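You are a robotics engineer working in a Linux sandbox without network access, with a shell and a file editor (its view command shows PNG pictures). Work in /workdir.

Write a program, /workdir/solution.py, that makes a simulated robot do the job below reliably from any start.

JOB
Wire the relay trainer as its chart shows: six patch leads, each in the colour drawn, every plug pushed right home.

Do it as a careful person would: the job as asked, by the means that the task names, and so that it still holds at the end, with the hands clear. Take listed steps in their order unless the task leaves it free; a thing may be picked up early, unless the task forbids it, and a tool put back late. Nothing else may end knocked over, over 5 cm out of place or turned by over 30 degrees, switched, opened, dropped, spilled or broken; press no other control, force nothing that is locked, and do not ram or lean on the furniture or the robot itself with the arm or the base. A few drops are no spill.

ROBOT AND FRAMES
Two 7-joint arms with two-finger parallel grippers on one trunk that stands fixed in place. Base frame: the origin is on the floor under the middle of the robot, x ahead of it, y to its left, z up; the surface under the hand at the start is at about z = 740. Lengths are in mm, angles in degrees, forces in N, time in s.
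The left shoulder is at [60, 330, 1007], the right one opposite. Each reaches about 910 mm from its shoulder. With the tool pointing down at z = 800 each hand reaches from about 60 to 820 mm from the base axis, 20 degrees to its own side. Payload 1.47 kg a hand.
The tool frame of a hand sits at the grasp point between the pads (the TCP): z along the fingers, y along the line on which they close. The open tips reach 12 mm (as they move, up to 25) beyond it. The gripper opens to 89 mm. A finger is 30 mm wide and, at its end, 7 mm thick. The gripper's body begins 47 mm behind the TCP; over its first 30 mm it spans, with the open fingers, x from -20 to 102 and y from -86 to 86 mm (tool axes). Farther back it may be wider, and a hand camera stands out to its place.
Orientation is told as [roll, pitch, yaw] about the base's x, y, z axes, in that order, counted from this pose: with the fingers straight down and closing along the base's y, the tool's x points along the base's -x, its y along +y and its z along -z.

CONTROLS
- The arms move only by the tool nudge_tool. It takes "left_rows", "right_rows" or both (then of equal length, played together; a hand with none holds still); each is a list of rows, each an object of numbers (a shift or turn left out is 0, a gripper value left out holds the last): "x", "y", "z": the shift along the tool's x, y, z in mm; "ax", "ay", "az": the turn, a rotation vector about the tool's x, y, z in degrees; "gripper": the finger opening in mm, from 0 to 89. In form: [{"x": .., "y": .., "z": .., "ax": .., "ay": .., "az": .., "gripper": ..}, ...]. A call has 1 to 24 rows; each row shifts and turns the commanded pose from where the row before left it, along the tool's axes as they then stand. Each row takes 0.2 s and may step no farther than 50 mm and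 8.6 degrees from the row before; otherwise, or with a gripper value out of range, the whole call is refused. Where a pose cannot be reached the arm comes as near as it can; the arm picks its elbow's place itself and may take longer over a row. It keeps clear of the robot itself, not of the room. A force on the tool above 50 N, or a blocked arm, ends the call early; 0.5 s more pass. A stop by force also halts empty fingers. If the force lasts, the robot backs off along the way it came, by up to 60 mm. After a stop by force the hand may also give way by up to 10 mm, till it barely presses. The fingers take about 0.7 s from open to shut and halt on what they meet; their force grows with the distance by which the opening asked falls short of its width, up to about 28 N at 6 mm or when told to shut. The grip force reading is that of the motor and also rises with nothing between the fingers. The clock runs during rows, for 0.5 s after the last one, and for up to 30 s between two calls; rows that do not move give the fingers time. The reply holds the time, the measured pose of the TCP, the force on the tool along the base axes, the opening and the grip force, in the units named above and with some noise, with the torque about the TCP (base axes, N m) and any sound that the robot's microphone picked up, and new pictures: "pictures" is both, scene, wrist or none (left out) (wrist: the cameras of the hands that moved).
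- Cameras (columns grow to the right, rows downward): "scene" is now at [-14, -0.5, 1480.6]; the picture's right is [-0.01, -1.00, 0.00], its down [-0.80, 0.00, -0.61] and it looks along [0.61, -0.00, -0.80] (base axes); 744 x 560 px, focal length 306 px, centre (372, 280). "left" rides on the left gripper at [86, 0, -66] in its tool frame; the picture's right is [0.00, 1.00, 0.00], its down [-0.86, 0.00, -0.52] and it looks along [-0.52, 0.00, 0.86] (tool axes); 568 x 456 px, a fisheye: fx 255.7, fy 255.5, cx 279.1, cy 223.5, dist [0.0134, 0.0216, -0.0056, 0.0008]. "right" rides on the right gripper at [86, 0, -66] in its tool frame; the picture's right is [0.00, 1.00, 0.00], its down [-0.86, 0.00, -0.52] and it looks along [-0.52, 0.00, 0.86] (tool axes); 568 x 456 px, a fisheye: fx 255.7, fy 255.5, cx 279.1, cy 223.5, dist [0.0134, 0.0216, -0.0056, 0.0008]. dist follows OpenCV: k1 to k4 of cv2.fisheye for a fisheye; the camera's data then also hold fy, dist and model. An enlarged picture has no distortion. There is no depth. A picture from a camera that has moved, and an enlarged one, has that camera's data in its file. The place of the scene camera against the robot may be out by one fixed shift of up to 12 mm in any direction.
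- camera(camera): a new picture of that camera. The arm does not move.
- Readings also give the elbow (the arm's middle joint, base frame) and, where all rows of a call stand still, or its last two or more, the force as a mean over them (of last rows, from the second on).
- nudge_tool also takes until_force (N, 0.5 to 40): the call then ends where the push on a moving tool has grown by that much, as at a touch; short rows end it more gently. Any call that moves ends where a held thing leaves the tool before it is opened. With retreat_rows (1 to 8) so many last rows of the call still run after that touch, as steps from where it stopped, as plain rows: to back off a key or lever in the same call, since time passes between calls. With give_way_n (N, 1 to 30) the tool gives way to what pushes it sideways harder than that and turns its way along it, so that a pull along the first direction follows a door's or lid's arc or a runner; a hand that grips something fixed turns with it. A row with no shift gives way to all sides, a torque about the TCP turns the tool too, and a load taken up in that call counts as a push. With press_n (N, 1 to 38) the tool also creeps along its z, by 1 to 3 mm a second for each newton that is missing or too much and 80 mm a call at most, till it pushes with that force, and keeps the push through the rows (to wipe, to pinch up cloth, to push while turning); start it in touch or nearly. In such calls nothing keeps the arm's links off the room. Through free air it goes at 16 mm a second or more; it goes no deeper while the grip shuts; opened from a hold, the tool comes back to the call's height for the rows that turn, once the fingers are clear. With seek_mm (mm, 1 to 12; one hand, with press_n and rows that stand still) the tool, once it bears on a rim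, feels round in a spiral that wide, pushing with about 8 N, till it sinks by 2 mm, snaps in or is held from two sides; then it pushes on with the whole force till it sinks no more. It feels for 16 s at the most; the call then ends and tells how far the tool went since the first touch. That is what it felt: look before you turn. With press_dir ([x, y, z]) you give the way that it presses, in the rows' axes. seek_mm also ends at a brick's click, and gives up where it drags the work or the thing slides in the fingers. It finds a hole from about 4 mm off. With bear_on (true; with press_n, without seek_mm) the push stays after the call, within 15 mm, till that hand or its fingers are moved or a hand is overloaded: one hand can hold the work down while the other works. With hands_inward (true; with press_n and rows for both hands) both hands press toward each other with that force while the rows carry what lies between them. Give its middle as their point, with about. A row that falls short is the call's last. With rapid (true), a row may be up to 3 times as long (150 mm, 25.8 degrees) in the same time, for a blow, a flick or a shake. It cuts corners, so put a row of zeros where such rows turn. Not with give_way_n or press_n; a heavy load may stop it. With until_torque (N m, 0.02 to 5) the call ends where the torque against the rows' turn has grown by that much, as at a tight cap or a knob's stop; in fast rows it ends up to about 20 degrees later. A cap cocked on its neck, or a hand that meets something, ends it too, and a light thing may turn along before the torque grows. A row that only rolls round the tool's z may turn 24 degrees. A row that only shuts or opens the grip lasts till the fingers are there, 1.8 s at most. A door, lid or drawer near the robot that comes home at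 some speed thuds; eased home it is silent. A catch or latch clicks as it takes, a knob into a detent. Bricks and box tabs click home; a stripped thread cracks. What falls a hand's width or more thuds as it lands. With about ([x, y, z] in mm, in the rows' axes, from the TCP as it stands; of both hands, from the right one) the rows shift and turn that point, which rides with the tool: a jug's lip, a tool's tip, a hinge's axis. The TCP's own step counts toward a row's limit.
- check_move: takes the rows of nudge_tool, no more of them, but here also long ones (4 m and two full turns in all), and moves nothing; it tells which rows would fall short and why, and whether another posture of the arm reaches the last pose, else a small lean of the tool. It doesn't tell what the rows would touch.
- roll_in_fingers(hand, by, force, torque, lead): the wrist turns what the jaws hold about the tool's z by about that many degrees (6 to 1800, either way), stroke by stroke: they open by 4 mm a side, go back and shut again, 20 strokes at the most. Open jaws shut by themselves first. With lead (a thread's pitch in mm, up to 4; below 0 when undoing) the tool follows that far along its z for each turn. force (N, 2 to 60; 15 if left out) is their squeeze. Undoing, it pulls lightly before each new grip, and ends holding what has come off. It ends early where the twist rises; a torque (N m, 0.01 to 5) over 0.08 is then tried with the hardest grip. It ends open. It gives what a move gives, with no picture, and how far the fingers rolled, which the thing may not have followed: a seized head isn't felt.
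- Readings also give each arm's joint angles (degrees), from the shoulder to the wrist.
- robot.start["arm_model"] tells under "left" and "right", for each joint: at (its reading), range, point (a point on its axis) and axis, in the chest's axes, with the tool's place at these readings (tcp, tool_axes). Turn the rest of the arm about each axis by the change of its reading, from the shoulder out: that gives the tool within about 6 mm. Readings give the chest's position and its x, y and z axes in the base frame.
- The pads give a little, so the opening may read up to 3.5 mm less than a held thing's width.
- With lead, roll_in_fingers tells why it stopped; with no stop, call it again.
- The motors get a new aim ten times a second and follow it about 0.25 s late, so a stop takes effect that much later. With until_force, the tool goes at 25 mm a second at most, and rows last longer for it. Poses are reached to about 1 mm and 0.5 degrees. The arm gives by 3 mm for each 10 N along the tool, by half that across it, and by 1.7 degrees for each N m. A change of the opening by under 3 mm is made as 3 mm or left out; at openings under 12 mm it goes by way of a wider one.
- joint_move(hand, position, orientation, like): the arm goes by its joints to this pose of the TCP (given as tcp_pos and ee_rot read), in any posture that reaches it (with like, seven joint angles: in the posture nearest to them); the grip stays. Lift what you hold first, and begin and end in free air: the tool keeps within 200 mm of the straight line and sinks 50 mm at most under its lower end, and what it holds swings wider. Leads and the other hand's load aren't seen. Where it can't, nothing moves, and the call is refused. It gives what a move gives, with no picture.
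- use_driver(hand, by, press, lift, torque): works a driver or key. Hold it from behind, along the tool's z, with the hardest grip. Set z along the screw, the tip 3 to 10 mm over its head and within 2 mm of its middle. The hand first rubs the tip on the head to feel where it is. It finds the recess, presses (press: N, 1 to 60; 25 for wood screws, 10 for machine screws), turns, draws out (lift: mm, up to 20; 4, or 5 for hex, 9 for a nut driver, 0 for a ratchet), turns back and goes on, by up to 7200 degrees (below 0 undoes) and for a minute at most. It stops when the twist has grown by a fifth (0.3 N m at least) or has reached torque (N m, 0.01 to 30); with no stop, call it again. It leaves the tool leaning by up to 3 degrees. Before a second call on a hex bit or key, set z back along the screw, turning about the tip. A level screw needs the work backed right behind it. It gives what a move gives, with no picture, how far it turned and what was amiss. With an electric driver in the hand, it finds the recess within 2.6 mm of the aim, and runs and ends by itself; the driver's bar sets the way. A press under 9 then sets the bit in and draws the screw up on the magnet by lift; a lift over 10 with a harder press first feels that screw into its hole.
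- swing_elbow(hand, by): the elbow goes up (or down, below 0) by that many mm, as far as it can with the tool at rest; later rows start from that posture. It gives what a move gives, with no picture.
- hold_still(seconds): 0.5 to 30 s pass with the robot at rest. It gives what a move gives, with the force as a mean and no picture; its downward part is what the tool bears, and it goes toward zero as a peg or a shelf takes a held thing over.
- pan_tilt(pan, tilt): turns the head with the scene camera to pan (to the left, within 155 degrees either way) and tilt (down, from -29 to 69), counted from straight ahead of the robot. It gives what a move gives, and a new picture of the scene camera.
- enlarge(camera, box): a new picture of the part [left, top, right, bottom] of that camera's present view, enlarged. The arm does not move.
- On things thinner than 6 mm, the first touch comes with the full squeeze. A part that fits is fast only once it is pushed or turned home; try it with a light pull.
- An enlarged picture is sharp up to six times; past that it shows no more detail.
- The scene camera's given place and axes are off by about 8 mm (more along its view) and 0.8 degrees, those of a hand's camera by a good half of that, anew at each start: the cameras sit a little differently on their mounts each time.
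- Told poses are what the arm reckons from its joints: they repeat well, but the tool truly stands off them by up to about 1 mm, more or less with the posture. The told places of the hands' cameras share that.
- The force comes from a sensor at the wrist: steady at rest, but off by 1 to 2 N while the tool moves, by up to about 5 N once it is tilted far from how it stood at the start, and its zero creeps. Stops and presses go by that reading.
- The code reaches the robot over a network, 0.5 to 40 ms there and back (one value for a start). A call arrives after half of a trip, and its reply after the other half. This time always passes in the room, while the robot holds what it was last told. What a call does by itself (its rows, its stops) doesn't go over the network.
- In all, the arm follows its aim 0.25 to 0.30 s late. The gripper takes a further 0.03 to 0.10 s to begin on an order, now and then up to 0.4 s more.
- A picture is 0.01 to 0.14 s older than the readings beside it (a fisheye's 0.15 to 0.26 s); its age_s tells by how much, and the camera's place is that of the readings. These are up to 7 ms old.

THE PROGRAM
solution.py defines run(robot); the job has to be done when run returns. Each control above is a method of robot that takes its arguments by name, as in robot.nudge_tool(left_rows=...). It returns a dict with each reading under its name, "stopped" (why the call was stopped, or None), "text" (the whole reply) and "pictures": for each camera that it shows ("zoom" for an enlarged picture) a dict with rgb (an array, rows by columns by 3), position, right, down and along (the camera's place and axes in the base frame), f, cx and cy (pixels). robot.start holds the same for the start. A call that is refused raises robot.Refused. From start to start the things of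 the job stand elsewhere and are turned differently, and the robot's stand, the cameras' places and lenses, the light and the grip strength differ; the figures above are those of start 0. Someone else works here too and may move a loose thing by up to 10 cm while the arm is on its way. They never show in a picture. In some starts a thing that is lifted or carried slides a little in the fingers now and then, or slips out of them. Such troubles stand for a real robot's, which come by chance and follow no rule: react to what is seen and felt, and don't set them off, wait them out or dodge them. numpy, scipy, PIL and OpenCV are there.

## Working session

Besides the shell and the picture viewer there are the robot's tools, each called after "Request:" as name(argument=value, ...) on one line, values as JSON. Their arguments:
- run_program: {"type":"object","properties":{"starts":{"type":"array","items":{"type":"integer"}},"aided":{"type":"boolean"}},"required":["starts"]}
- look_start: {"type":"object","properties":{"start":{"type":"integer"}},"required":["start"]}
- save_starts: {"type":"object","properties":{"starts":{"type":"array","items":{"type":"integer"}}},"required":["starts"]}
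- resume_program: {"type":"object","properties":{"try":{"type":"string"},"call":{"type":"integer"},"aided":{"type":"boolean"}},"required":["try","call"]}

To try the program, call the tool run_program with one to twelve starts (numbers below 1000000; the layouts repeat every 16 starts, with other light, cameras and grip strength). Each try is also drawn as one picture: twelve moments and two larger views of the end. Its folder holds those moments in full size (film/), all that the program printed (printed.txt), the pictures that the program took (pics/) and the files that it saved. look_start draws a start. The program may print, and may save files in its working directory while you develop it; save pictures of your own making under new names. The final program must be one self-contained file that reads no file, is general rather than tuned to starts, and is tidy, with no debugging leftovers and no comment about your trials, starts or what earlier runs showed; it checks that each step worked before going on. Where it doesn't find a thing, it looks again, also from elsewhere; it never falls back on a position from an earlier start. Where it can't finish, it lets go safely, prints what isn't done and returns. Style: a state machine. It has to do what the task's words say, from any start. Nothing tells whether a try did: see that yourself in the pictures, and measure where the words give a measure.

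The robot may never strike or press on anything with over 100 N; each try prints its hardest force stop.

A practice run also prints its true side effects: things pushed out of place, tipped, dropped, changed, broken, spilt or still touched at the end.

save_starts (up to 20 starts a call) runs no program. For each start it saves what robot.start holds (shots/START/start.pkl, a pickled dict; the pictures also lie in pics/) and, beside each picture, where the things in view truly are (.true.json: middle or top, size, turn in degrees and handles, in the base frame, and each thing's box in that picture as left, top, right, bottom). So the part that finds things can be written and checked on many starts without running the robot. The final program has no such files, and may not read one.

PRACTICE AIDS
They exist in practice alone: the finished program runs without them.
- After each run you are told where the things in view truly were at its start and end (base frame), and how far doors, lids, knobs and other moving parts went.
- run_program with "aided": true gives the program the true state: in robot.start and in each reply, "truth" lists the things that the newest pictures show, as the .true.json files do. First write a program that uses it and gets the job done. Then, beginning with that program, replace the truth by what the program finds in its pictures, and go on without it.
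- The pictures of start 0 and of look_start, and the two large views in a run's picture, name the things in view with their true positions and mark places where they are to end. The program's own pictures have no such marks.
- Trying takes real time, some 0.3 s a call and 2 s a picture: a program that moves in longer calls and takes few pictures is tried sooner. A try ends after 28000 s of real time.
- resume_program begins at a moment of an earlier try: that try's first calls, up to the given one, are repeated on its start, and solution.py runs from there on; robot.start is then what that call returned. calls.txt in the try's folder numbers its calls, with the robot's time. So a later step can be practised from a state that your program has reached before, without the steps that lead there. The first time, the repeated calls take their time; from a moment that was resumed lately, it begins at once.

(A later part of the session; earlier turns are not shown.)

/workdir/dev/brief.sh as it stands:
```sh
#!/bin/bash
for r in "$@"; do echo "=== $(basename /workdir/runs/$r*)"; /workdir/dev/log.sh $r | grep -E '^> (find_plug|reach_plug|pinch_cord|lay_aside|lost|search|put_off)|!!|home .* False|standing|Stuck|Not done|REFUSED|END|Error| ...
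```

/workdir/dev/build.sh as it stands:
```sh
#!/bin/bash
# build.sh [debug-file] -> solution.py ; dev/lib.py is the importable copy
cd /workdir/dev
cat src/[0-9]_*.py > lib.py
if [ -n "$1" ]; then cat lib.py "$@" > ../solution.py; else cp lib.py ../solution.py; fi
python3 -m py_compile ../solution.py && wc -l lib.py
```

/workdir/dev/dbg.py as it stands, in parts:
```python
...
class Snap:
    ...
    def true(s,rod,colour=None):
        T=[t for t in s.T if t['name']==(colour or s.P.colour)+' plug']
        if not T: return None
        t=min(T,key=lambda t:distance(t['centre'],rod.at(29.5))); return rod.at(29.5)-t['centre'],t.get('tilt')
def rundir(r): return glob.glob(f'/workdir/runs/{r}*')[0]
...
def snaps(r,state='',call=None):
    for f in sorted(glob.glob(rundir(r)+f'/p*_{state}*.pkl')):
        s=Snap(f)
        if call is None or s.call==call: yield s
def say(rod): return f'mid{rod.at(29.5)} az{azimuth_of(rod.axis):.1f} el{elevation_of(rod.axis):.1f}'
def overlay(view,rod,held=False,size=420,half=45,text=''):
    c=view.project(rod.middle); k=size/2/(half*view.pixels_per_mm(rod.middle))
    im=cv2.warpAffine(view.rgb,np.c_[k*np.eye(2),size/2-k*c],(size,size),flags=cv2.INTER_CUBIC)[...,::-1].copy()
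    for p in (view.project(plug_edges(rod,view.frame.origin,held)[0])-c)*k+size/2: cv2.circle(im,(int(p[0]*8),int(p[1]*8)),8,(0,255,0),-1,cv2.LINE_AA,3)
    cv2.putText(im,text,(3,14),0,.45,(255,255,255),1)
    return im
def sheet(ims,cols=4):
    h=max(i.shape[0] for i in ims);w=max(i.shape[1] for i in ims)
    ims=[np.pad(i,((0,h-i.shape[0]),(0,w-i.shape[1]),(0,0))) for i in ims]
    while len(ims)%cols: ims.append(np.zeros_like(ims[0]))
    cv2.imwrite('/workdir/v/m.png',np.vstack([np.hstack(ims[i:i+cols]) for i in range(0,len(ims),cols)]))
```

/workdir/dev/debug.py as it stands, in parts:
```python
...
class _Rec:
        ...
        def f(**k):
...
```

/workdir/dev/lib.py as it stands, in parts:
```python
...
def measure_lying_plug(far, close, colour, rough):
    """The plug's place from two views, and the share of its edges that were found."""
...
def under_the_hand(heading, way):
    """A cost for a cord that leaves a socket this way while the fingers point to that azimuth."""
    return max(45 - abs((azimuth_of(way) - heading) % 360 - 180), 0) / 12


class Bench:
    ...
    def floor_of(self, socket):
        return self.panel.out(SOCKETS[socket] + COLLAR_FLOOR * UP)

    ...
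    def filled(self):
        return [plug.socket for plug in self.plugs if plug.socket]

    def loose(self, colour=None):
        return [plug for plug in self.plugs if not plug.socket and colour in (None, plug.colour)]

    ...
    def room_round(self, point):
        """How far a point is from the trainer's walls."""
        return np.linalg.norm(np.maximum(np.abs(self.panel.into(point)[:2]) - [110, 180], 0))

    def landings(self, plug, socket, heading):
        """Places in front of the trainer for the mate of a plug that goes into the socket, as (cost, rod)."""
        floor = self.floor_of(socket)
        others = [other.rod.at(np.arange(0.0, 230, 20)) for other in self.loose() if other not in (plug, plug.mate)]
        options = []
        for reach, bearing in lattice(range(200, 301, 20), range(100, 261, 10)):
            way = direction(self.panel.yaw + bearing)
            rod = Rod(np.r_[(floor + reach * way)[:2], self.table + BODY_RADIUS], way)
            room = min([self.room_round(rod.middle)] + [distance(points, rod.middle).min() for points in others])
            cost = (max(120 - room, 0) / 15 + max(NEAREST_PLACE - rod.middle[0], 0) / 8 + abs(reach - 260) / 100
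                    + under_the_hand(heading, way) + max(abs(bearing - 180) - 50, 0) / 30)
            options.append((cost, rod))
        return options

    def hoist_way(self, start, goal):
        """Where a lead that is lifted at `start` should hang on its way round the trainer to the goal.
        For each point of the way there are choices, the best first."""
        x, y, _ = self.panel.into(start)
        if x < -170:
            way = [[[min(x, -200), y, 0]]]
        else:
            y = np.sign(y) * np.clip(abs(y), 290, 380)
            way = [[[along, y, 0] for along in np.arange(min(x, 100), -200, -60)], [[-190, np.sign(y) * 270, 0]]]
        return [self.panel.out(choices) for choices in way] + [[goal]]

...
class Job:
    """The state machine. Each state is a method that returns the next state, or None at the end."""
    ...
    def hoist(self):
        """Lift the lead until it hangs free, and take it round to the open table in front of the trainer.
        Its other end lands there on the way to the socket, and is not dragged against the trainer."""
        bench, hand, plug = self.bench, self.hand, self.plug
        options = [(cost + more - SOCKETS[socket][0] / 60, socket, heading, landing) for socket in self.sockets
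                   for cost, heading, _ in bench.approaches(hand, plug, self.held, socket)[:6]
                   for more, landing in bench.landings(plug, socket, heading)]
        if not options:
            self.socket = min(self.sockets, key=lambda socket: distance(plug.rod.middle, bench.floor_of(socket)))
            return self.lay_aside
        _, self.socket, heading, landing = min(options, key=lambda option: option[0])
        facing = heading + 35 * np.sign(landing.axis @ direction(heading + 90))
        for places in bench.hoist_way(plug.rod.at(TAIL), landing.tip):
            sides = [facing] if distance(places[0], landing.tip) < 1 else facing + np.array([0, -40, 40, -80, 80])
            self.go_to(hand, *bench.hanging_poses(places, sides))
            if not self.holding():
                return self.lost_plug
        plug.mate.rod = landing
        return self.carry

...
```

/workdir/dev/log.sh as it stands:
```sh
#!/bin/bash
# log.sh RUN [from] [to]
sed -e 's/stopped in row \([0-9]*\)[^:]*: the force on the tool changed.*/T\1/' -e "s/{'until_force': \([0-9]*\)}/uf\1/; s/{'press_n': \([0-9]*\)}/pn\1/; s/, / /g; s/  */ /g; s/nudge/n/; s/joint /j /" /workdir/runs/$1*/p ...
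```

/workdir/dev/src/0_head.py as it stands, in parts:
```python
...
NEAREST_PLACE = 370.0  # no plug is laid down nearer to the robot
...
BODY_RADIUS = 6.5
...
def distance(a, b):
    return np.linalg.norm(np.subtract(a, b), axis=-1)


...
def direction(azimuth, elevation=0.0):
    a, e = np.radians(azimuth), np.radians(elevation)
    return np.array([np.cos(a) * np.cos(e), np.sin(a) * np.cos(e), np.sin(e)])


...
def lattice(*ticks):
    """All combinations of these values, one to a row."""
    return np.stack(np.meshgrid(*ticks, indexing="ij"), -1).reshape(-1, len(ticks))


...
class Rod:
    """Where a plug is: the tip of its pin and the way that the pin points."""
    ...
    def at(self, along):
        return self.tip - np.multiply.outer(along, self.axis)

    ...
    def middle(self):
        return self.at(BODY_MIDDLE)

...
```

```bash
cd /workdir/dev; cat > ed.py <<'EOF'
def sub(p, old, new, count=1):
    p='/workdir/dev/'+p; s=open(p).read()
    assert s.count(old)>=1, (p, old)
    open(p,'w').write(s.replace(old,new,count))
def between(p, a, b, new):
    p='/workdir/dev/'+p; s=open(p).read(); i=s.index(a); j=s.index(b,i) if b else len(s)
    open(p,'w').write(s[:i]+new+s[j:])
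H,V,P,C,A,N,L,J=['src/'+n+'.py' for n in '0_head 1_view 2_plugs 3_chart 4_arm 5_hand 6_plan 7_job'.split()]
EOF
python3 - <<'EOF'
from ed import *
between(L,'    def landings','    def hoist_way','''    def landings(self, hand, plug, socket, heading):
        """Places in front of the trainer for the mate of a plug that goes into the socket, as (cost, rod)."""
        floor = self.floor_of(socket)
        others = [other.rod.at(np.arange(0.0, 230, 20)) for other in self.loose() if other not in (plug, plug.mate)]
        options = []
        for reach, bearing in lattice(range(200, 301, 20), range(100, 261, 10)):
            way = direction(self.panel.yaw + bearing)
            rod = Rod(np.r_[(floor + reach * way)[:2], self.table + BODY_RADIUS], way)
            room = min([self.room_round(rod.middle)] + [distance(points, rod.middle).min() for points in others])
            beyond = [(120 - room) / 15, (NEAREST_PLACE - rod.middle[0]) / 8, (abs(rod.tip[1]) - 380) / 40,
                      (distance(rod.tip[:2], hand.arm.pivots[0, :2]) - 540) / 25, (abs(bearing - 180) - 50) / 30]
            options.append((np.maximum(beyond, 0).sum() + abs(reach - 260) / 100 + under_the_hand(heading, way), rod))
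        return options

''')
sub(J,'bench.landings(plug,','bench.landings(hand, plug,')
EOF
cat > lim.py <<'EOF'
_ch = Job.choose
def _choose(self):
    if len(self.bench.filled()) >= LIMIT: self.plug = None; return self.inspect
    return _ch(self)
Job.choose = _choose
LIMIT = 4
EOF
./build.sh debug.py lim.py
```

```text
1898 lib.py
```

Request:
run_program(starts=[5,3], aided=true)

```text
start 5: the program ran to its end; ended at 268 s after 175 calls; force stops 0; side effects: none; picture: runs/017_start5/film.png
truly, at the start (base frame, mm): red patch lead middle [568.0, 240.0, 743.0]; red plug middle [578.0, 117.0, 746.0], turned 55.0 degrees; red plug middle [624.0, 130.0, 746.0], turned 50.0 degrees; red patch lead middle [740.0, -523.0, 743.0]; red plug middle [678.0, -417.0, 746.0], turned 20.0 degrees; red plug middle [723.0, -400.0, 746.0], turned 17.0 degrees; yellow patch lead middle [679.0, 261.0, 743.0]; yellow plug middle [665.0, 138.0, 746.0], turned 147.0 degrees; yellow plug middle [713.0, 142.0, 746.0], turned 103.0 degrees; yellow patch lead middle [786.0, -519.0, 744.0]; yellow plug middle [827.0, -402.0, 746.0], turned 150.0 degrees; yellow plug middle [867.0, -428.0, 746.0], turned 150.0 degrees; blue patch lead middle [806.0, 238.0, 743.0]; blue plug middle [773.0, 120.0, 746.0], turned 24.0 degrees; blue plug middle [820.0, 116.0, 746.0], turned 110.0 degrees; blue patch lead middle [602.0, -546.0, 743.0]
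truly, at the end (base frame, mm): red patch lead middle [712.0, -29.0, 837.0]; red plug middle [643.0, 9.0, 799.0], turned -171.0 degrees; red plug middle [655.0, -96.0, 799.0], turned -77.0 degrees; red patch lead middle [709.0, -109.0, 862.0]; red plug middle [648.0, -36.0, 799.0], turned 26.0 degrees; red plug middle [666.0, -196.0, 799.0], turned -80.0 degrees; yellow patch lead middle [679.0, 261.0, 743.0]; yellow plug middle [665.0, 138.0, 746.0], turned 147.0 degrees; yellow plug middle [713.0, 142.0, 746.0], turned 103.0 degrees; yellow patch lead middle [732.0, -435.0, 743.0]; yellow plug middle [830.0, -379.0, 747.0], turned -73.0 degrees; yellow plug middle [864.0, -423.0, 747.0], turned 87.0 degrees; blue patch lead middle [806.0, 238.0, 743.0]; blue plug middle [773.0, 120.0, 746.0], turned 24.0 degrees; blue plug middle [820.0, 116.0, 746.0], turned 110.0 degrees; blue patch lead middle [602.0, -546.0, 743.0]
 -21] 4  
   #154 joint l t236 [634.1, -135.5, 895.5] F[-0.1, 0.4, -0.3] w12.8   [50, 49, -1, 98, 38, -41, -20] 1  
> aim 
   measure_held_plug mid[-3.2  0.4 26.6] az-180 el19 share 0.84
   held [-31.2   0.3  36. ] [-0.947, -0.004, 0.32] now mid[ 655.8 -145.4  883.3] az147 el-89 target [ 668.4 -196.9  783.9]
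   truth [654.0, -145.0, 884.0] 1 est-truth [ 1.8 -0.4 -0.7]
> start_plug 
   #157 nudge l t241 [633.5, -180.7, 832.6] F[-0.3, 0.4, 0.1] w12.8 d-7.1     
   #158 nudge l t243 [633.5, -181.1, 825.9] F[-0.2, 0.6, 0.8] w12.8 d-0.9 {'until_force': 3}    stopped in row 6 (left hand): the force on the tool changed by as much as was asked; the commanded pose now lies on the row's line
   #159 nudge l t244 [646.0, -186.7, 830.2] F[-0.3, 0.8, -0.2] w12.8 d-3.8     
   #160 nudge l t246 [646.0, -186.6, 821.0] F[0.6, 0.1, 0.6] w12.8 d5.4 {'until_force': 3}    stopped in row 6 (left hand): the force on the tool changed by as much as was asked; the commanded pose now lies on the row's line
   #161 nudge l t248 [646.4, -186.2, 815.2] F[-1.0, 2.1, 6.7] w12.8 d11.2 {'press_n': 9}    
> seat_plug 
   #162 nudge l t249 [646.4, -186.2, 815.2] F[0.0, 0.5, 0.4] w23.5      
   #163 nudge l t250 [659.4, -192.7, 840.4] F[-0.1, 0.7, 0.5] w23.5      
   #164 nudge l t251 [660.5, -192.8, 847.1] F[-0.2, 0.6, 0.1] w23.5      
   #165 nudge l t253 [660.6, -192.7, 846.9] F[0.0, 0.6, -0.1] w5.7      
   #166 nudge l t254 [661.5, -193.9, 846.2] F[-1.4, 1.6, 9.7] w5.7  {'press_n': 10}    
   #167 nudge l t256 [661.0, -194.1, 844.8] F[-1.3, 1.9, 18.4] w5.7  {'press_n': 20}    
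   #168 nudge l t258 [660.3, -192.9, 835.2] F[-0.6, 1.3, 25.1] w6.1  {'press_n': 29}   ['heard: snap'] 
   #169 nudge l t260 [659.8, -192.8, 835.3] F[0.8, -0.6, 3.7] w6.1  {'press_n': 2}    
   #170 nudge l t261 [658.9, -191.6, 830.6] F[-0.2, 0.4, 0.1] w23.9      
   #171 nudge l t263 [580.4, -158.0, 909.9] F[0.3, 0.8, 0.5] w23.9      
   home 11 True bias [0.3 0.8 0. ]
> inspect 
   #172 joint l t265 [479.9, 221.2, 955.5] F[0.0, 0.4, 0.2] w23.9   [8, -24, 10, 161, 20, 3, -19] 0  
   #173 joint l t268 [380.5, 599.0, 999.5] F[0.1, 0.0, 0.0] w23.9   [-39, -11, -1, 123, 0, 68, -40] 1  
   standing +1 True [-1.5, 0.55]
   standing S3 True [-1.67, 0.57]
   standing +2 True [-1.56, 0.5]
   standing 11 True [-2.29, 0.63]
> finish 
Not done: the yellow lead from A1 to S4.
Not done: the yellow lead from X1 to 14.
Not done: the blue lead from -1 to A2.
Not done: the blue lead from -2 to X2.
END calls 175 sim 268.2 real 486

start 3: the program ran to its end; ended at 379 s after 255 calls; force stops 0; side effects: none; picture: runs/017_start3/film.png
truly, at the start (base frame, mm): red patch lead middle [445.0, 242.0, 743.0]; red plug middle [410.0, 123.0, 746.0], turned 34.0 degrees; red plug middle [458.0, 119.0, 746.0], turned 30.0 degrees; red patch lead middle [679.0, -369.0, 743.0]; red plug middle [623.0, -259.0, 746.0], turned 46.0 degrees; red plug middle [669.0, -247.0, 746.0], turned 45.0 degrees; yellow patch lead middle [684.0, 385.0, 743.0]; yellow plug middle [643.0, 269.0, 746.0], turned 134.0 degrees; yellow plug middle [690.0, 262.0, 746.0], turned 91.0 degrees; yellow patch lead middle [743.0, -360.0, 744.0]; yellow plug middle [735.0, -253.0, 747.0], turned 166.0 degrees; yellow plug middle [776.0, -231.0, 747.0], turned 167.0 degrees; blue patch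 lead middle [787.0, 403.0, 743.0]; blue plug middle [771.0, 281.0, 746.0], turned 32.0 degrees; blue plug middle [819.0, 284.0, 746.0], turned 118.0 degrees; blue patch lead middle [562.0, -335.0, 743.0]
truly, at the end (base frame, mm): red patch lead middle [663.0, 123.0, 843.0]; red plug middle [597.0, 53.0, 799.0], turned -145.0 degrees; red plug middle [592.0, 157.0, 799.0], turned -13.0 degrees; red patch lead middle [615.0, 55.0, 814.0]; red plug middle [603.0, -48.0, 799.0], turned 10.0 degrees; red plug middle [594.0, 112.0, 799.0], turned 37.0 degrees; yellow patch lead middle [684.0, 385.0, 743.0]; yellow plug middle [643.0, 269.0, 746.0], turned 134.0 degrees; yellow plug middle [690.0, 262.0, 746.0], turned 91.0 degrees; yellow patch lead middle [742.0, -360.0, 743.0]; yellow plug middle [735.0, -253.0, 747.0], turned 1.0 degrees; yellow plug middle [776.0, -231.0, 747.0], turned 160.0 degrees; blue patch lead middle [787.0, 403.0, 743.0]; blue plug middle [771.0, 281.0, 746.0], turned 32.0 degrees; blue plug middle [819.0, 284.0, 746.0], turned 118.0 degrees; blue patch lead middle [562.0, -335.0, 743.0]
 [48, 34, 0, 126, 30, -53, -10] 0  
> aim 
   measure_held_plug mid[-3.8  0.7 21.6] az-180 el20 share 0.91
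   held [-31.7   0.6  31.5] [-0.943, -0.004, 0.334] now mid[584.7  61.  897.3] az-174 el-89 target [596.6 112.7 784.6]
   truth [583.0, 61.0, 900.0] 0 est-truth [ 1.7 -0.  -2.7]
> start_plug 
   #236 nudge r t350 [565.2, 100.1, 832.5] F[0.1, 0.3, -0.1] w12.7 d-7.4     
   #237 nudge r t352 [565.3, 99.9, 824.2] F[0.0, 0.3, 0.2] w12.7 d0.8 {'until_force': 3}    stopped in row 8 (right hand): the force on the tool changed by as much as was asked; the commanded pose now lies on the row's lin
   #238 nudge r t353 [578.4, 105.9, 827.7] F[-0.1, 0.2, -0.3] w12.7 d-3.0     
   #239 nudge r t355 [578.2, 106.0, 822.4] F[-0.3, 0.1, -0.1] w12.7 d2.3 {'until_force': 3}    stopped in row 6 (right hand): the force on the tool changed by as much as was asked; the commanded pose now lies on the row's lin
   #240 nudge r t357 [577.3, 105.6, 816.8] F[-0.2, 0.0, 5.1] w12.7 d7.9 {'press_n': 9}    
   #241 nudge r t359 [577.6, 105.6, 811.6] F[1.6, 1.2, 6.6] w12.7 d12.8 {'press_n': 15}    
> seat_plug 
   #242 nudge r t360 [577.3, 105.8, 811.9] F[-0.4, 1.0, 1.5] w23.6      
   #243 nudge r t361 [584.4, 105.9, 833.7] F[0.0, 0.2, -0.3] w23.6      
   #244 nudge r t362 [586.5, 109.1, 845.9] F[0.0, 0.1, -0.3] w23.6      
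   #245 nudge r t363 [586.5, 109.0, 845.9] F[0.0, 0.0, -0.3] w5.5      
   #246 nudge r t365 [587.7, 109.7, 845.6] F[-0.1, -0.7, 10.1] w5.5  {'press_n': 10}    
   #247 nudge r t367 [588.7, 110.2, 845.0] F[-1.6, -1.4, 19.5] w5.5  {'press_n': 20}    
   #248 nudge r t368 [587.8, 109.6, 835.7] F[-2.4, -1.6, 26.0] w6.1  {'press_n': 29}   ['heard: snap'] 
   #249 nudge r t370 [587.5, 109.4, 835.8] F[1.1, 1.5, 2.7] w6.1  {'press_n': 2}    
   #250 nudge r t372 [586.4, 108.5, 832.7] F[-0.2, 0.2, -0.2] w23.9      
   #251 nudge r t374 [507.2, 75.2, 910.7] F[0.0, 0.2, -0.1] w23.9      
   home +2 True bias [0.7 0.3 0. ]
> inspect 
   #252 joint r t376 [443.4, -262.3, 954.9] F[0.0, 0.0, -0.4] w23.9   [6, -36, 8, 168, 18, 10, -19] 0  
   #253 joint r t379 [381.1, -599.3, 999.8] F[0.1, 0.0, -0.2] w23.9   [-39, -11, -1, 123, 0, 68, -40] 1  
   standing S3 True [-1.33, 0.62]
   standing +1 True [-1.08, 0.51]
   standing +2 True [-1.47, 0.54]
   standing 11 True [-0.78, 0.51]
> finish 
Not done: the yellow lead from A1 to S4.
Not done: the yellow lead from X1 to 14.
Not done: the blue lead from -1 to A2.
Not done: the blue lead from -2 to X2.
END calls 255 sim 379.2 real 607
```

```bash
cd /workdir; dev/brief.sh 017_start5 017_start3; dev/log.sh 017_start5 | grep -A9 '> hoist' | cut -c1-140; ls runs/017_start5/*hoist* runs/017_start3/*hoist*
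```

```text
=== 017_start5
> reach_plug ('red' '+1' 'mid[577. 117.9 744.9] az-74 el-0')
 Style(lean=20 roll=0 skew=0 flip=False) depth 6.5 over 0
 #44 joint_move REFUSED it found no way there; nothing moved [585.2 39.7 859.3] [ 51.4 46.6 0.3 112.9 66.9 -60.7 -20.2]
> find_plug ('red' 'S3' 'mid[475.7 162.2 744.9] az137 el0')
> reach_plug ('red' 'S3' 'mid[494.9 143.3 744.9] az145 el0')
 Style(lean=20 roll=0 skew=0 flip=False) depth 6.5 over 0
> reach_plug ('red' '+2' 'mid[ 680.2 -416.1 744.9] az110 el0')
 Style(lean=20 roll=0 skew=0 flip=False) depth 6.5 over 0
 #116 joint_move REFUSED it found no way there; nothing moved [585.8 -12. 859.3] [ 40. 41.1 2.5 127.7 28. -60.7 -7.1]
> find_plug ('red' '11' 'mid[420.9 62.8 744.9] az157 el0')
> reach_plug ('red' '11' 'mid[500.6 181.1 744.9] az147 el0')
 Style(lean=20 roll=0 skew=0 flip=False) depth 6.5 over 0
 standing +1 True [-1.5 0.55]
 standing S3 True [-1.67 0.57]
 standing +2 True [-1.56 0.5]
 standing 11 True [-2.29 0.63]
Not done: the yellow lead from A1 to S4.
Not done: the yellow lead from X1 to 14.
Not done: the blue lead from -1 to A2.
Not done: the blue lead from -2 to X2.
END calls 175 sim 268.2 real 486
=== 017_start3
> reach_plug ('red' '+1' 'mid[410.6 123.6 745.6] az-95 el0')
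 Style(lean=20 roll=0 skew=0 flip=False) depth 6.5 over 0
> find_plug ('red' '+1' 'mid[369.1 78.9 745.6] az173 el0')
> reach_plug ('red' '+1' 'mid[402.7 120.8 745.6] az-174 el0')
 Style(lean=20 roll=0 skew=0 flip=False) depth 6.5 over 0
 !! setback 0 a red plug cannot be picked up
> find_plug ('red' '+1' 'mid[394.6 119.1 745.6] az-178 el-0')
> reach_plug ('red' '+1' 'mid[401.2 121.3 745.6] az-173 el-0')
 Style(lean=20 roll=0 skew=0 flip=False) depth 6.5 over 0
 !! setback 1 a red plug cannot be picked up
> find_plug ('red' '+1' 'mid[395. 119.1 745.6] az-178 el-0')
> reach_plug ('red' '+1' 'mid[399.8 120.9 745.6] az-175 el-0')
 Style(lean=20 roll=0 skew=0 flip=False) depth 6.5 over 0
 !! setback 2 a red plug cannot be picked up
> find_plug ('red' '+1' 'mid[394.8 119.5 745.6] az-179 el-0')
> reach_plug ('red' '+1' 'mid[401.2 119.5 745.6] az178 el-0')
 Style(lean=20 roll=0 skew=0 flip=False) depth 6.5 over 0
> pinch_cord ('red' '+1' 'mid[401.2 119.5 745.6] az178 el-0')
 !! setback 3 a red plug cannot be got at
 Style(lean=12 roll=0 skew=0 flip=False) depth 6.5 over 52
 cpu 5
> lay_aside ('red' '+1' 'mid[401.2 119.5 745.6] az178 el-0')
 !! setback 4 a red plug cannot be taken well
> find_plug ('red' '+1' 'mid[383.5 85. 745.6] az180 el0')
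> reach_plug ('red' '+1' 'mid[376.9 87.4 745.6] az173 el-0')
 Style(lean=20 roll=0 skew=0 flip=False) depth 6.5 over 0
 #118 joint_move REFUSED it found no way there; nothing moved [466. 98.7 849.3] [ 9.5 2.7 29.4 148. 59.3 -3.5 -26. ]
 #120 joint_move REFUSED it found no way there; nothing moved [546.4 112.5 860. ] [ 40.8 37.9 5.3 136.5 50.5 -68.7 -6.9]
> reach_plug ('red' '+2' 'mid[ 624.9 -259.4 745.6] az106 el0')
 Style(lean=20 roll=0 skew=0 flip=False) depth 6.5 over 0
 #161 joint_move REFUSED it found no way there; nothing moved [543.3 -22.5 860. ] [ 44.3 38.7 3.8 133.9 36.4 -65.3 -6.7]
> find_plug ('red' '+2' 'mid[381.1 61.6 745.6] az153 el0')
> reach_plug ('red' '+2' 'mid[387.5 21.8 745.6] az-179 el0')
 Style(lean=20 roll=0 skew=0 flip=False) depth 6.5 over 0
 !! setback 0 a red plug cannot be picked up
> find_plug ('red' '+2' 'mid[381.1 22.3 745.6] az-174 el-0')
> reach_plug ('red' '+2' 'mid[386.8 22.8 745.6] az-173 el-0')
 Style(lean=20 roll=0 skew=0 flip=False) depth 6.5 over 0
 !! setback 1 a red plug cannot be picked up
> find_plug ('red' '+2' 'mid[380.9 20.4 745.6] az-177 el-0')
> reach_plug ('red' '+2' 'mid[386.4 21.6 745.6] az-177 el-0')
 Style(lean=20 roll=0 skew=0 flip=False) depth 6.5 over 0
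 !! setback 2 a red plug cannot be picked up
> find_plug ('red' '+2' 'mid[381.4 22. 745.6] az-178 el-0')
> reach_plug ('red' '+2' 'mid[387.5 21.5 745.6] az179 el0')
 Style(lean=20 roll=0 skew=0 flip=False) depth 6.5 over 0
> pinch_cord ('red' '+2' 'mid[387.5 21.5 745.6] az179 el0')
 !! setback 3 a red plug cannot be got at
 Style(lean=0 roll=0 skew=0 flip=False) depth 6.5 over 53
 cpu 5
> lay_aside ('red' '+2' 'mid[387.5 21.5 745.6] az179 el0')
 !! setback 4 a red plug cannot be taken well
> find_plug ('red' '+2' 'mid[387.8 -4.2 745.6] az180 el0')
> reach_plug ('red' '+2' 'mid[378.2 -3.5 745.6] az171 el-0')
 Style(lean=20 roll=0 skew=0 flip=False) depth 6.5 over 0
 standing S3 True [-1.33 0.62]
 standing +1 True [-1.08 0.51]
 standing +2 True [-1.47 0.54]
 standing 11 True [-0.78 0.51]
Not done: the yellow lead from A1 to S4.
Not done: the yellow lead from X1 to 14.
Not done: the blue lead from -1 to A2.
Not done: the blue lead from -2 to X2.
END calls 255 sim 379.2 real 607
> hoist 
 #36 j l t57 [519.6 146.1 1183.6] F[-0.2 0.4 -0.3] w12.8 [26 -5 -1 90 -7 81 27] 1 
 hang True [ 519.6 146.1 1183.6] +1
 #38 j l t58 [398.7 100.0 1183.3] F[0.0 0.0 0.0] w12.8 [36 -20 3 105 -8 84 41] 2 
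 hang True [ 398.7 100. 1183.3] +1
 #40 j l t59 [416.9 149.4 1183.6] F[0.1 0.2 -0.4] w12.8 [35 -15 1 99 -15 93 76] 0 
 hang True [ 416.9 149.4 1183.6] +1
 landing mid[475.7 162.2 744.9] az137 el0
> carry 
 #42 j l t61 [459.1 122.1 1101.8] F[0.0 0.1 0.0] w12.8 [23 -18 -4 120 20 64 23] 0 
--
> hoist 
 #109 j r t166 [640.7 -426.7 1183.5] F[0.0 0.0 0.0] w12.8 [-8 14 0 68 -2 83 10] 0 
 hang True [ 640.7 -426.7 1183.5] +2
 #111 j r t168 [468.3 -414.7 1183.6] F[-0.1 0.2 0.1] w12.8 [-9 -21 -1 107 -2 79 8] 1 
 hang True [ 468.3 -414.7 1183.6] +2
 #113 j r t171 [370.8 29.4 1183.7] F[-0.4 -0.5 0.1] w12.8 [45 -10 2 96 4 79 -15] 2 
 hang True [ 370.8 29.4 1183.7] +2
 landing mid[420.9 62.8 744.9] az157 el0
> carry 
 #115 j r t174 [478.3 8.4 1020.7] F[-0.7 -0.9 0.8] w12.8 [40 -10 0 138 34 11 -31] 3 
runs/017_start3/p040_hoist.pkl
runs/017_start3/p042_hoist.pkl
runs/017_start3/p155_hoist.pkl
runs/017_start3/p157_hoist.pkl
runs/017_start3/p159_hoist.pkl
runs/017_start5/p037_hoist.pkl
runs/017_start5/p039_hoist.pkl
runs/017_start5/p041_hoist.pkl
runs/017_start5/p110_hoist.pkl
runs/017_start5/p112_hoist.pkl
runs/017_start5/p114_hoist.pkl
```

```bash
cd /workdir/dev; cat > e10.py <<'EOF'
from dbg import *
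ims=[]
for r in ('017_start5','017_start3'):
  for s in snaps(r,'hoist'):
    print(s.f[-28:], s.poses[s.hand][0], [t['centre'] for t in s.T if t['name']=='red plug'])
    im=s.view.rgb[60:460,130:620,::-1]; ims.append(cv2.resize(im,None,fx=.85,fy=.85))
sheet(ims[:9],3)
EOF
python3 e10.py; ./log.sh 017_start3 | grep -B12 -m2 "cannot be picked up" | cut -c1-130
```

```text
ns/017_start5/p037_hoist.pkl [ 519.6  146.1 1183.6] [[523.0, 145.0, 1159.0], [569.0, 169.0, 807.0], [678.0, -417.0, 746.0], [723.0, -400.0, 746.0]]
ns/017_start5/p039_hoist.pkl [ 398.7  100.  1183.3] [[402.0, 100.0, 1159.0], [406.0, 49.0, 811.0], [678.0, -417.0, 746.0], [723.0, -400.0, 746.0]]
ns/017_start5/p041_hoist.pkl [ 416.9  149.4 1183.6] [[419.0, 152.0, 1159.0], [438.0, 113.0, 811.0], [678.0, -417.0, 746.0], [723.0, -400.0, 746.0]]
ns/017_start5/p110_hoist.pkl [ 640.7 -426.7 1183.5] [[643.0, 9.0, 799.0], [655.0, -95.0, 799.0], [646.0, -429.0, 1160.0], [716.0, -500.0, 809.0]]
ns/017_start5/p112_hoist.pkl [ 468.3 -414.7 1183.6] [[643.0, 9.0, 799.0], [655.0, -95.0, 799.0], [473.0, -417.0, 1160.0], [550.0, -404.0, 804.0]]
ns/017_start5/p114_hoist.pkl [ 370.8   29.4 1183.7] [[643.0, 9.0, 799.0], [655.0, -95.0, 799.0], [373.0, 34.0, 1160.0], [352.0, 193.0, 822.0]]
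ns/017_start3/p040_hoist.pkl [ 383.7  105.4 1182.6] [[385.0, 109.0, 1158.0], [450.0, 120.0, 810.0], [623.0, -259.0, 746.0], [669.0, -247.0, 746.0]]
ns/017_start3/p042_hoist.pkl [ 321.8   36.7 1182.9] [[323.0, 41.0, 1159.0], [406.0, 125.0, 811.0], [623.0, -259.0, 746.0], [669.0, -247.0, 746.0]]
ns/017_start3/p155_hoist.pkl [ 585.9 -268.1 1184.8] [[597.0, 53.0, 799.0], [592.0, 157.0, 799.0], [590.0, -270.0, 1161.0], [650.0, -345.0, 815.0]]
ns/017_start3/p157_hoist.pkl [ 388.7 -291.9 1183.4] [[597.0, 53.0, 799.0], [592.0, 157.0, 799.0], [393.0, -290.0, 1160.0], [390.0, -271.0, 804.0]]
ns/017_start3/p159_hoist.pkl [ 328.9   31.4 1184.4] [[597.0, 53.0, 799.0], [592.0, 157.0, 799.0], [331.0, 35.0, 1160.0], [362.0, 77.0, 798.0]]
 #64 j r t100 [446.9 -300.7 952.6] F[0.4 0.4 -0.1] w23.9 [0 -36 5 168 -3 11 -9] 0 
 #65 j r t103 [379.8 -599.2 1000.0] F[-0.1 0.2 -0.2] w23.9 [-39 -11 -1 123 0 68 -40] 1 
 #66 j l t106 [343.0 147.1 898.8] F[-0.5 0.2 -0.1] w88.7 [24 -26 0 157 25 44 -83] 0 
 truth [401.0 120.0 750.0] 72 est-truth [ 1.7 0.8 -4.4]
> reach_plug ('red' '+1' 'mid[402.7 120.8 745.6] az-174 el0')
 #68 j l t110 [414.1 122.3 851.4] F[-0.2 -0.1 -0.5] w88.7 [25 11 0 122 11 64 25] 1 
 Style(lean=20 roll=0 skew=0 flip=False) depth 6.5 over 0
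 truth [401.0 120.0 750.0] 72 est-truth [-6.4 -0.9 -4.4]
> pinch_plug ('red' '+1' 'mid[394.6 119.1 745.6] az-178 el-0')
 #70 n l t112 [405.5 119.2 787.0] F[-0.1 0.0 -0.2] w21.7 
 measure_lying_plug mid[397.4 119.6 745.6] az-171 el-0 share 0.43
 #72 n l t114 [413.1 122.3 852.4] F[-0.1 0.0 -0.5] w21.7 
 !! setback 0 a red plug cannot be picked up
 truth [401.0 120.0 750.0] 72 est-truth [-6.4 -0.9 -4.4]
> find_plug ('red' '+1' 'mid[394.6 119.1 745.6] az-178 el-0')
 #73 j l t115 [333.7 126.2 906.7] F[0.0 0.2 -0.1] w21.7 [37 -30 -1 159 2 39 -11] 0 
 truth [401.0 120.0 750.0] 72 est-truth [ 0.2 1.3 -4.4]
> reach_plug ('red' '+1' 'mid[401.2 121.3 745.6] az-173 el-0')
 #75 j l t119 [411.4 122.4 851.9] F[-0.2 0.1 -0.4] w21.7 [28 10 -3 123 12 64 25] 2 
 Style(lean=20 roll=0 skew=0 flip=False) depth 6.5 over 0
 truth [401.0 120.0 750.0] 72 est-truth [-6. -0.9 -4.4]
> pinch_plug ('red' '+1' 'mid[395. 119.1 745.6] az-178 el-0')
 #77 n l t121 [406.3 119.4 786.1] F[-0.2 0.3 -0.3] w21.7 
 measure_lying_plug mid[398.9 120.1 747.4] az-173 el-7 share 0.46
 #79 n l t122 [411.8 123.4 852.4] F[-0.2 0.0 -0.3] w21.7 
 !! setback 1 a red plug cannot be picked up
```

View /workdir/v/m.png

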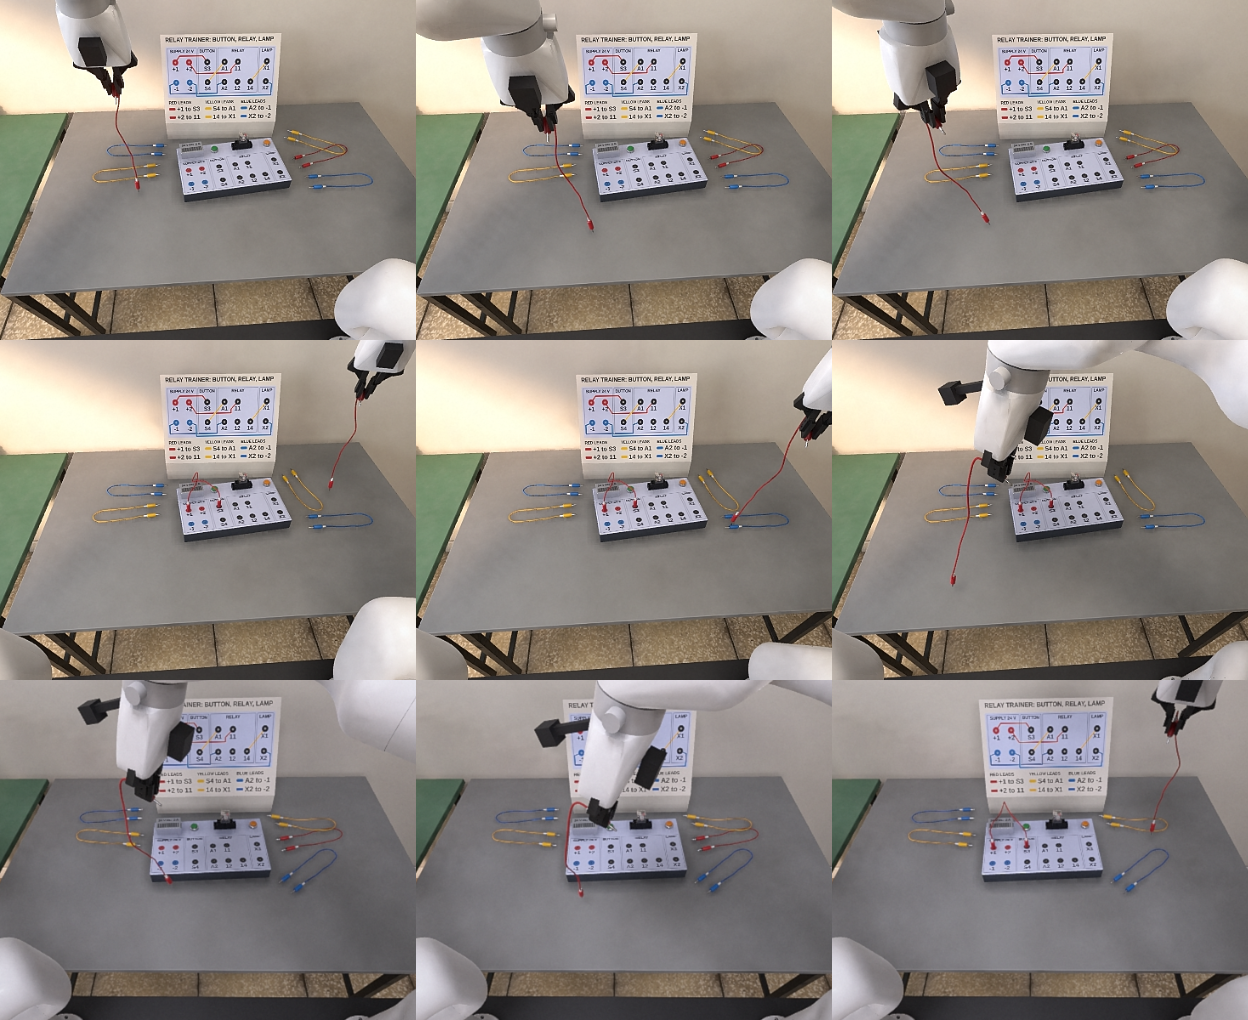

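```bash
cd /workdir/dev; cat > e8.py <<'EOF'
from dbg import *
ims=[]
r=sys.argv[1]
fs=sorted(glob.glob(rundir(r)+'/p*.pkl'))
for i,f in enumerate(fs):
    if 'pinch_plug' in f and int(os.path.basename(f)[1:4]) in map(int,sys.argv[2:]):
        c=Snap(f); far=Snap(fs[i-1])
        rod,share=measure_lying_plug(far.view,c.view,c.P.colour,c.P.rod)
        print(f[-22:],say(c.P.rod),'->',say(rod),share,c.true(rod))
        ims+=[overlay(far.view,c.P.rod,text='far',half=70),overlay(c.view,c.P.rod,text='rough'),overlay(c.view,rod,text='fit')]
sheet(ims,3)
EOF
ls ../runs/017_start3/*pinch_plug*; python3 e8.py 017_start3 71 191
```

```text
../runs/017_start3/p034_pinch_plug.pkl
../runs/017_start3/p071_pinch_plug.pkl
../runs/017_start3/p078_pinch_plug.pkl
../runs/017_start3/p085_pinch_plug.pkl
../runs/017_start3/p113_pinch_plug.pkl
../runs/017_start3/p149_pinch_plug.pkl
../runs/017_start3/p184_pinch_plug.pkl
../runs/017_start3/p191_pinch_plug.pkl
../runs/017_start3/p198_pinch_plug.pkl
../runs/017_start3/p226_pinch_plug.pkl
t3/p071_pinch_plug.pkl mid[394.58 119.1  745.58] az-178.3 el-0.1 -> mid[397.39 119.62 745.57] az-170.9 el-0.1 0.4338461538461539 (array([-3.61, -0.38, -4.43]), 72)
t3/p191_pinch_plug.pkl mid[380.93  20.35 745.58] az-177.5 el-0.1 -> mid[386.85  21.94 745.59] az-177.0 el-0.1 0.4940625 (array([-0.15, -0.06, -4.41]), 73)
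```

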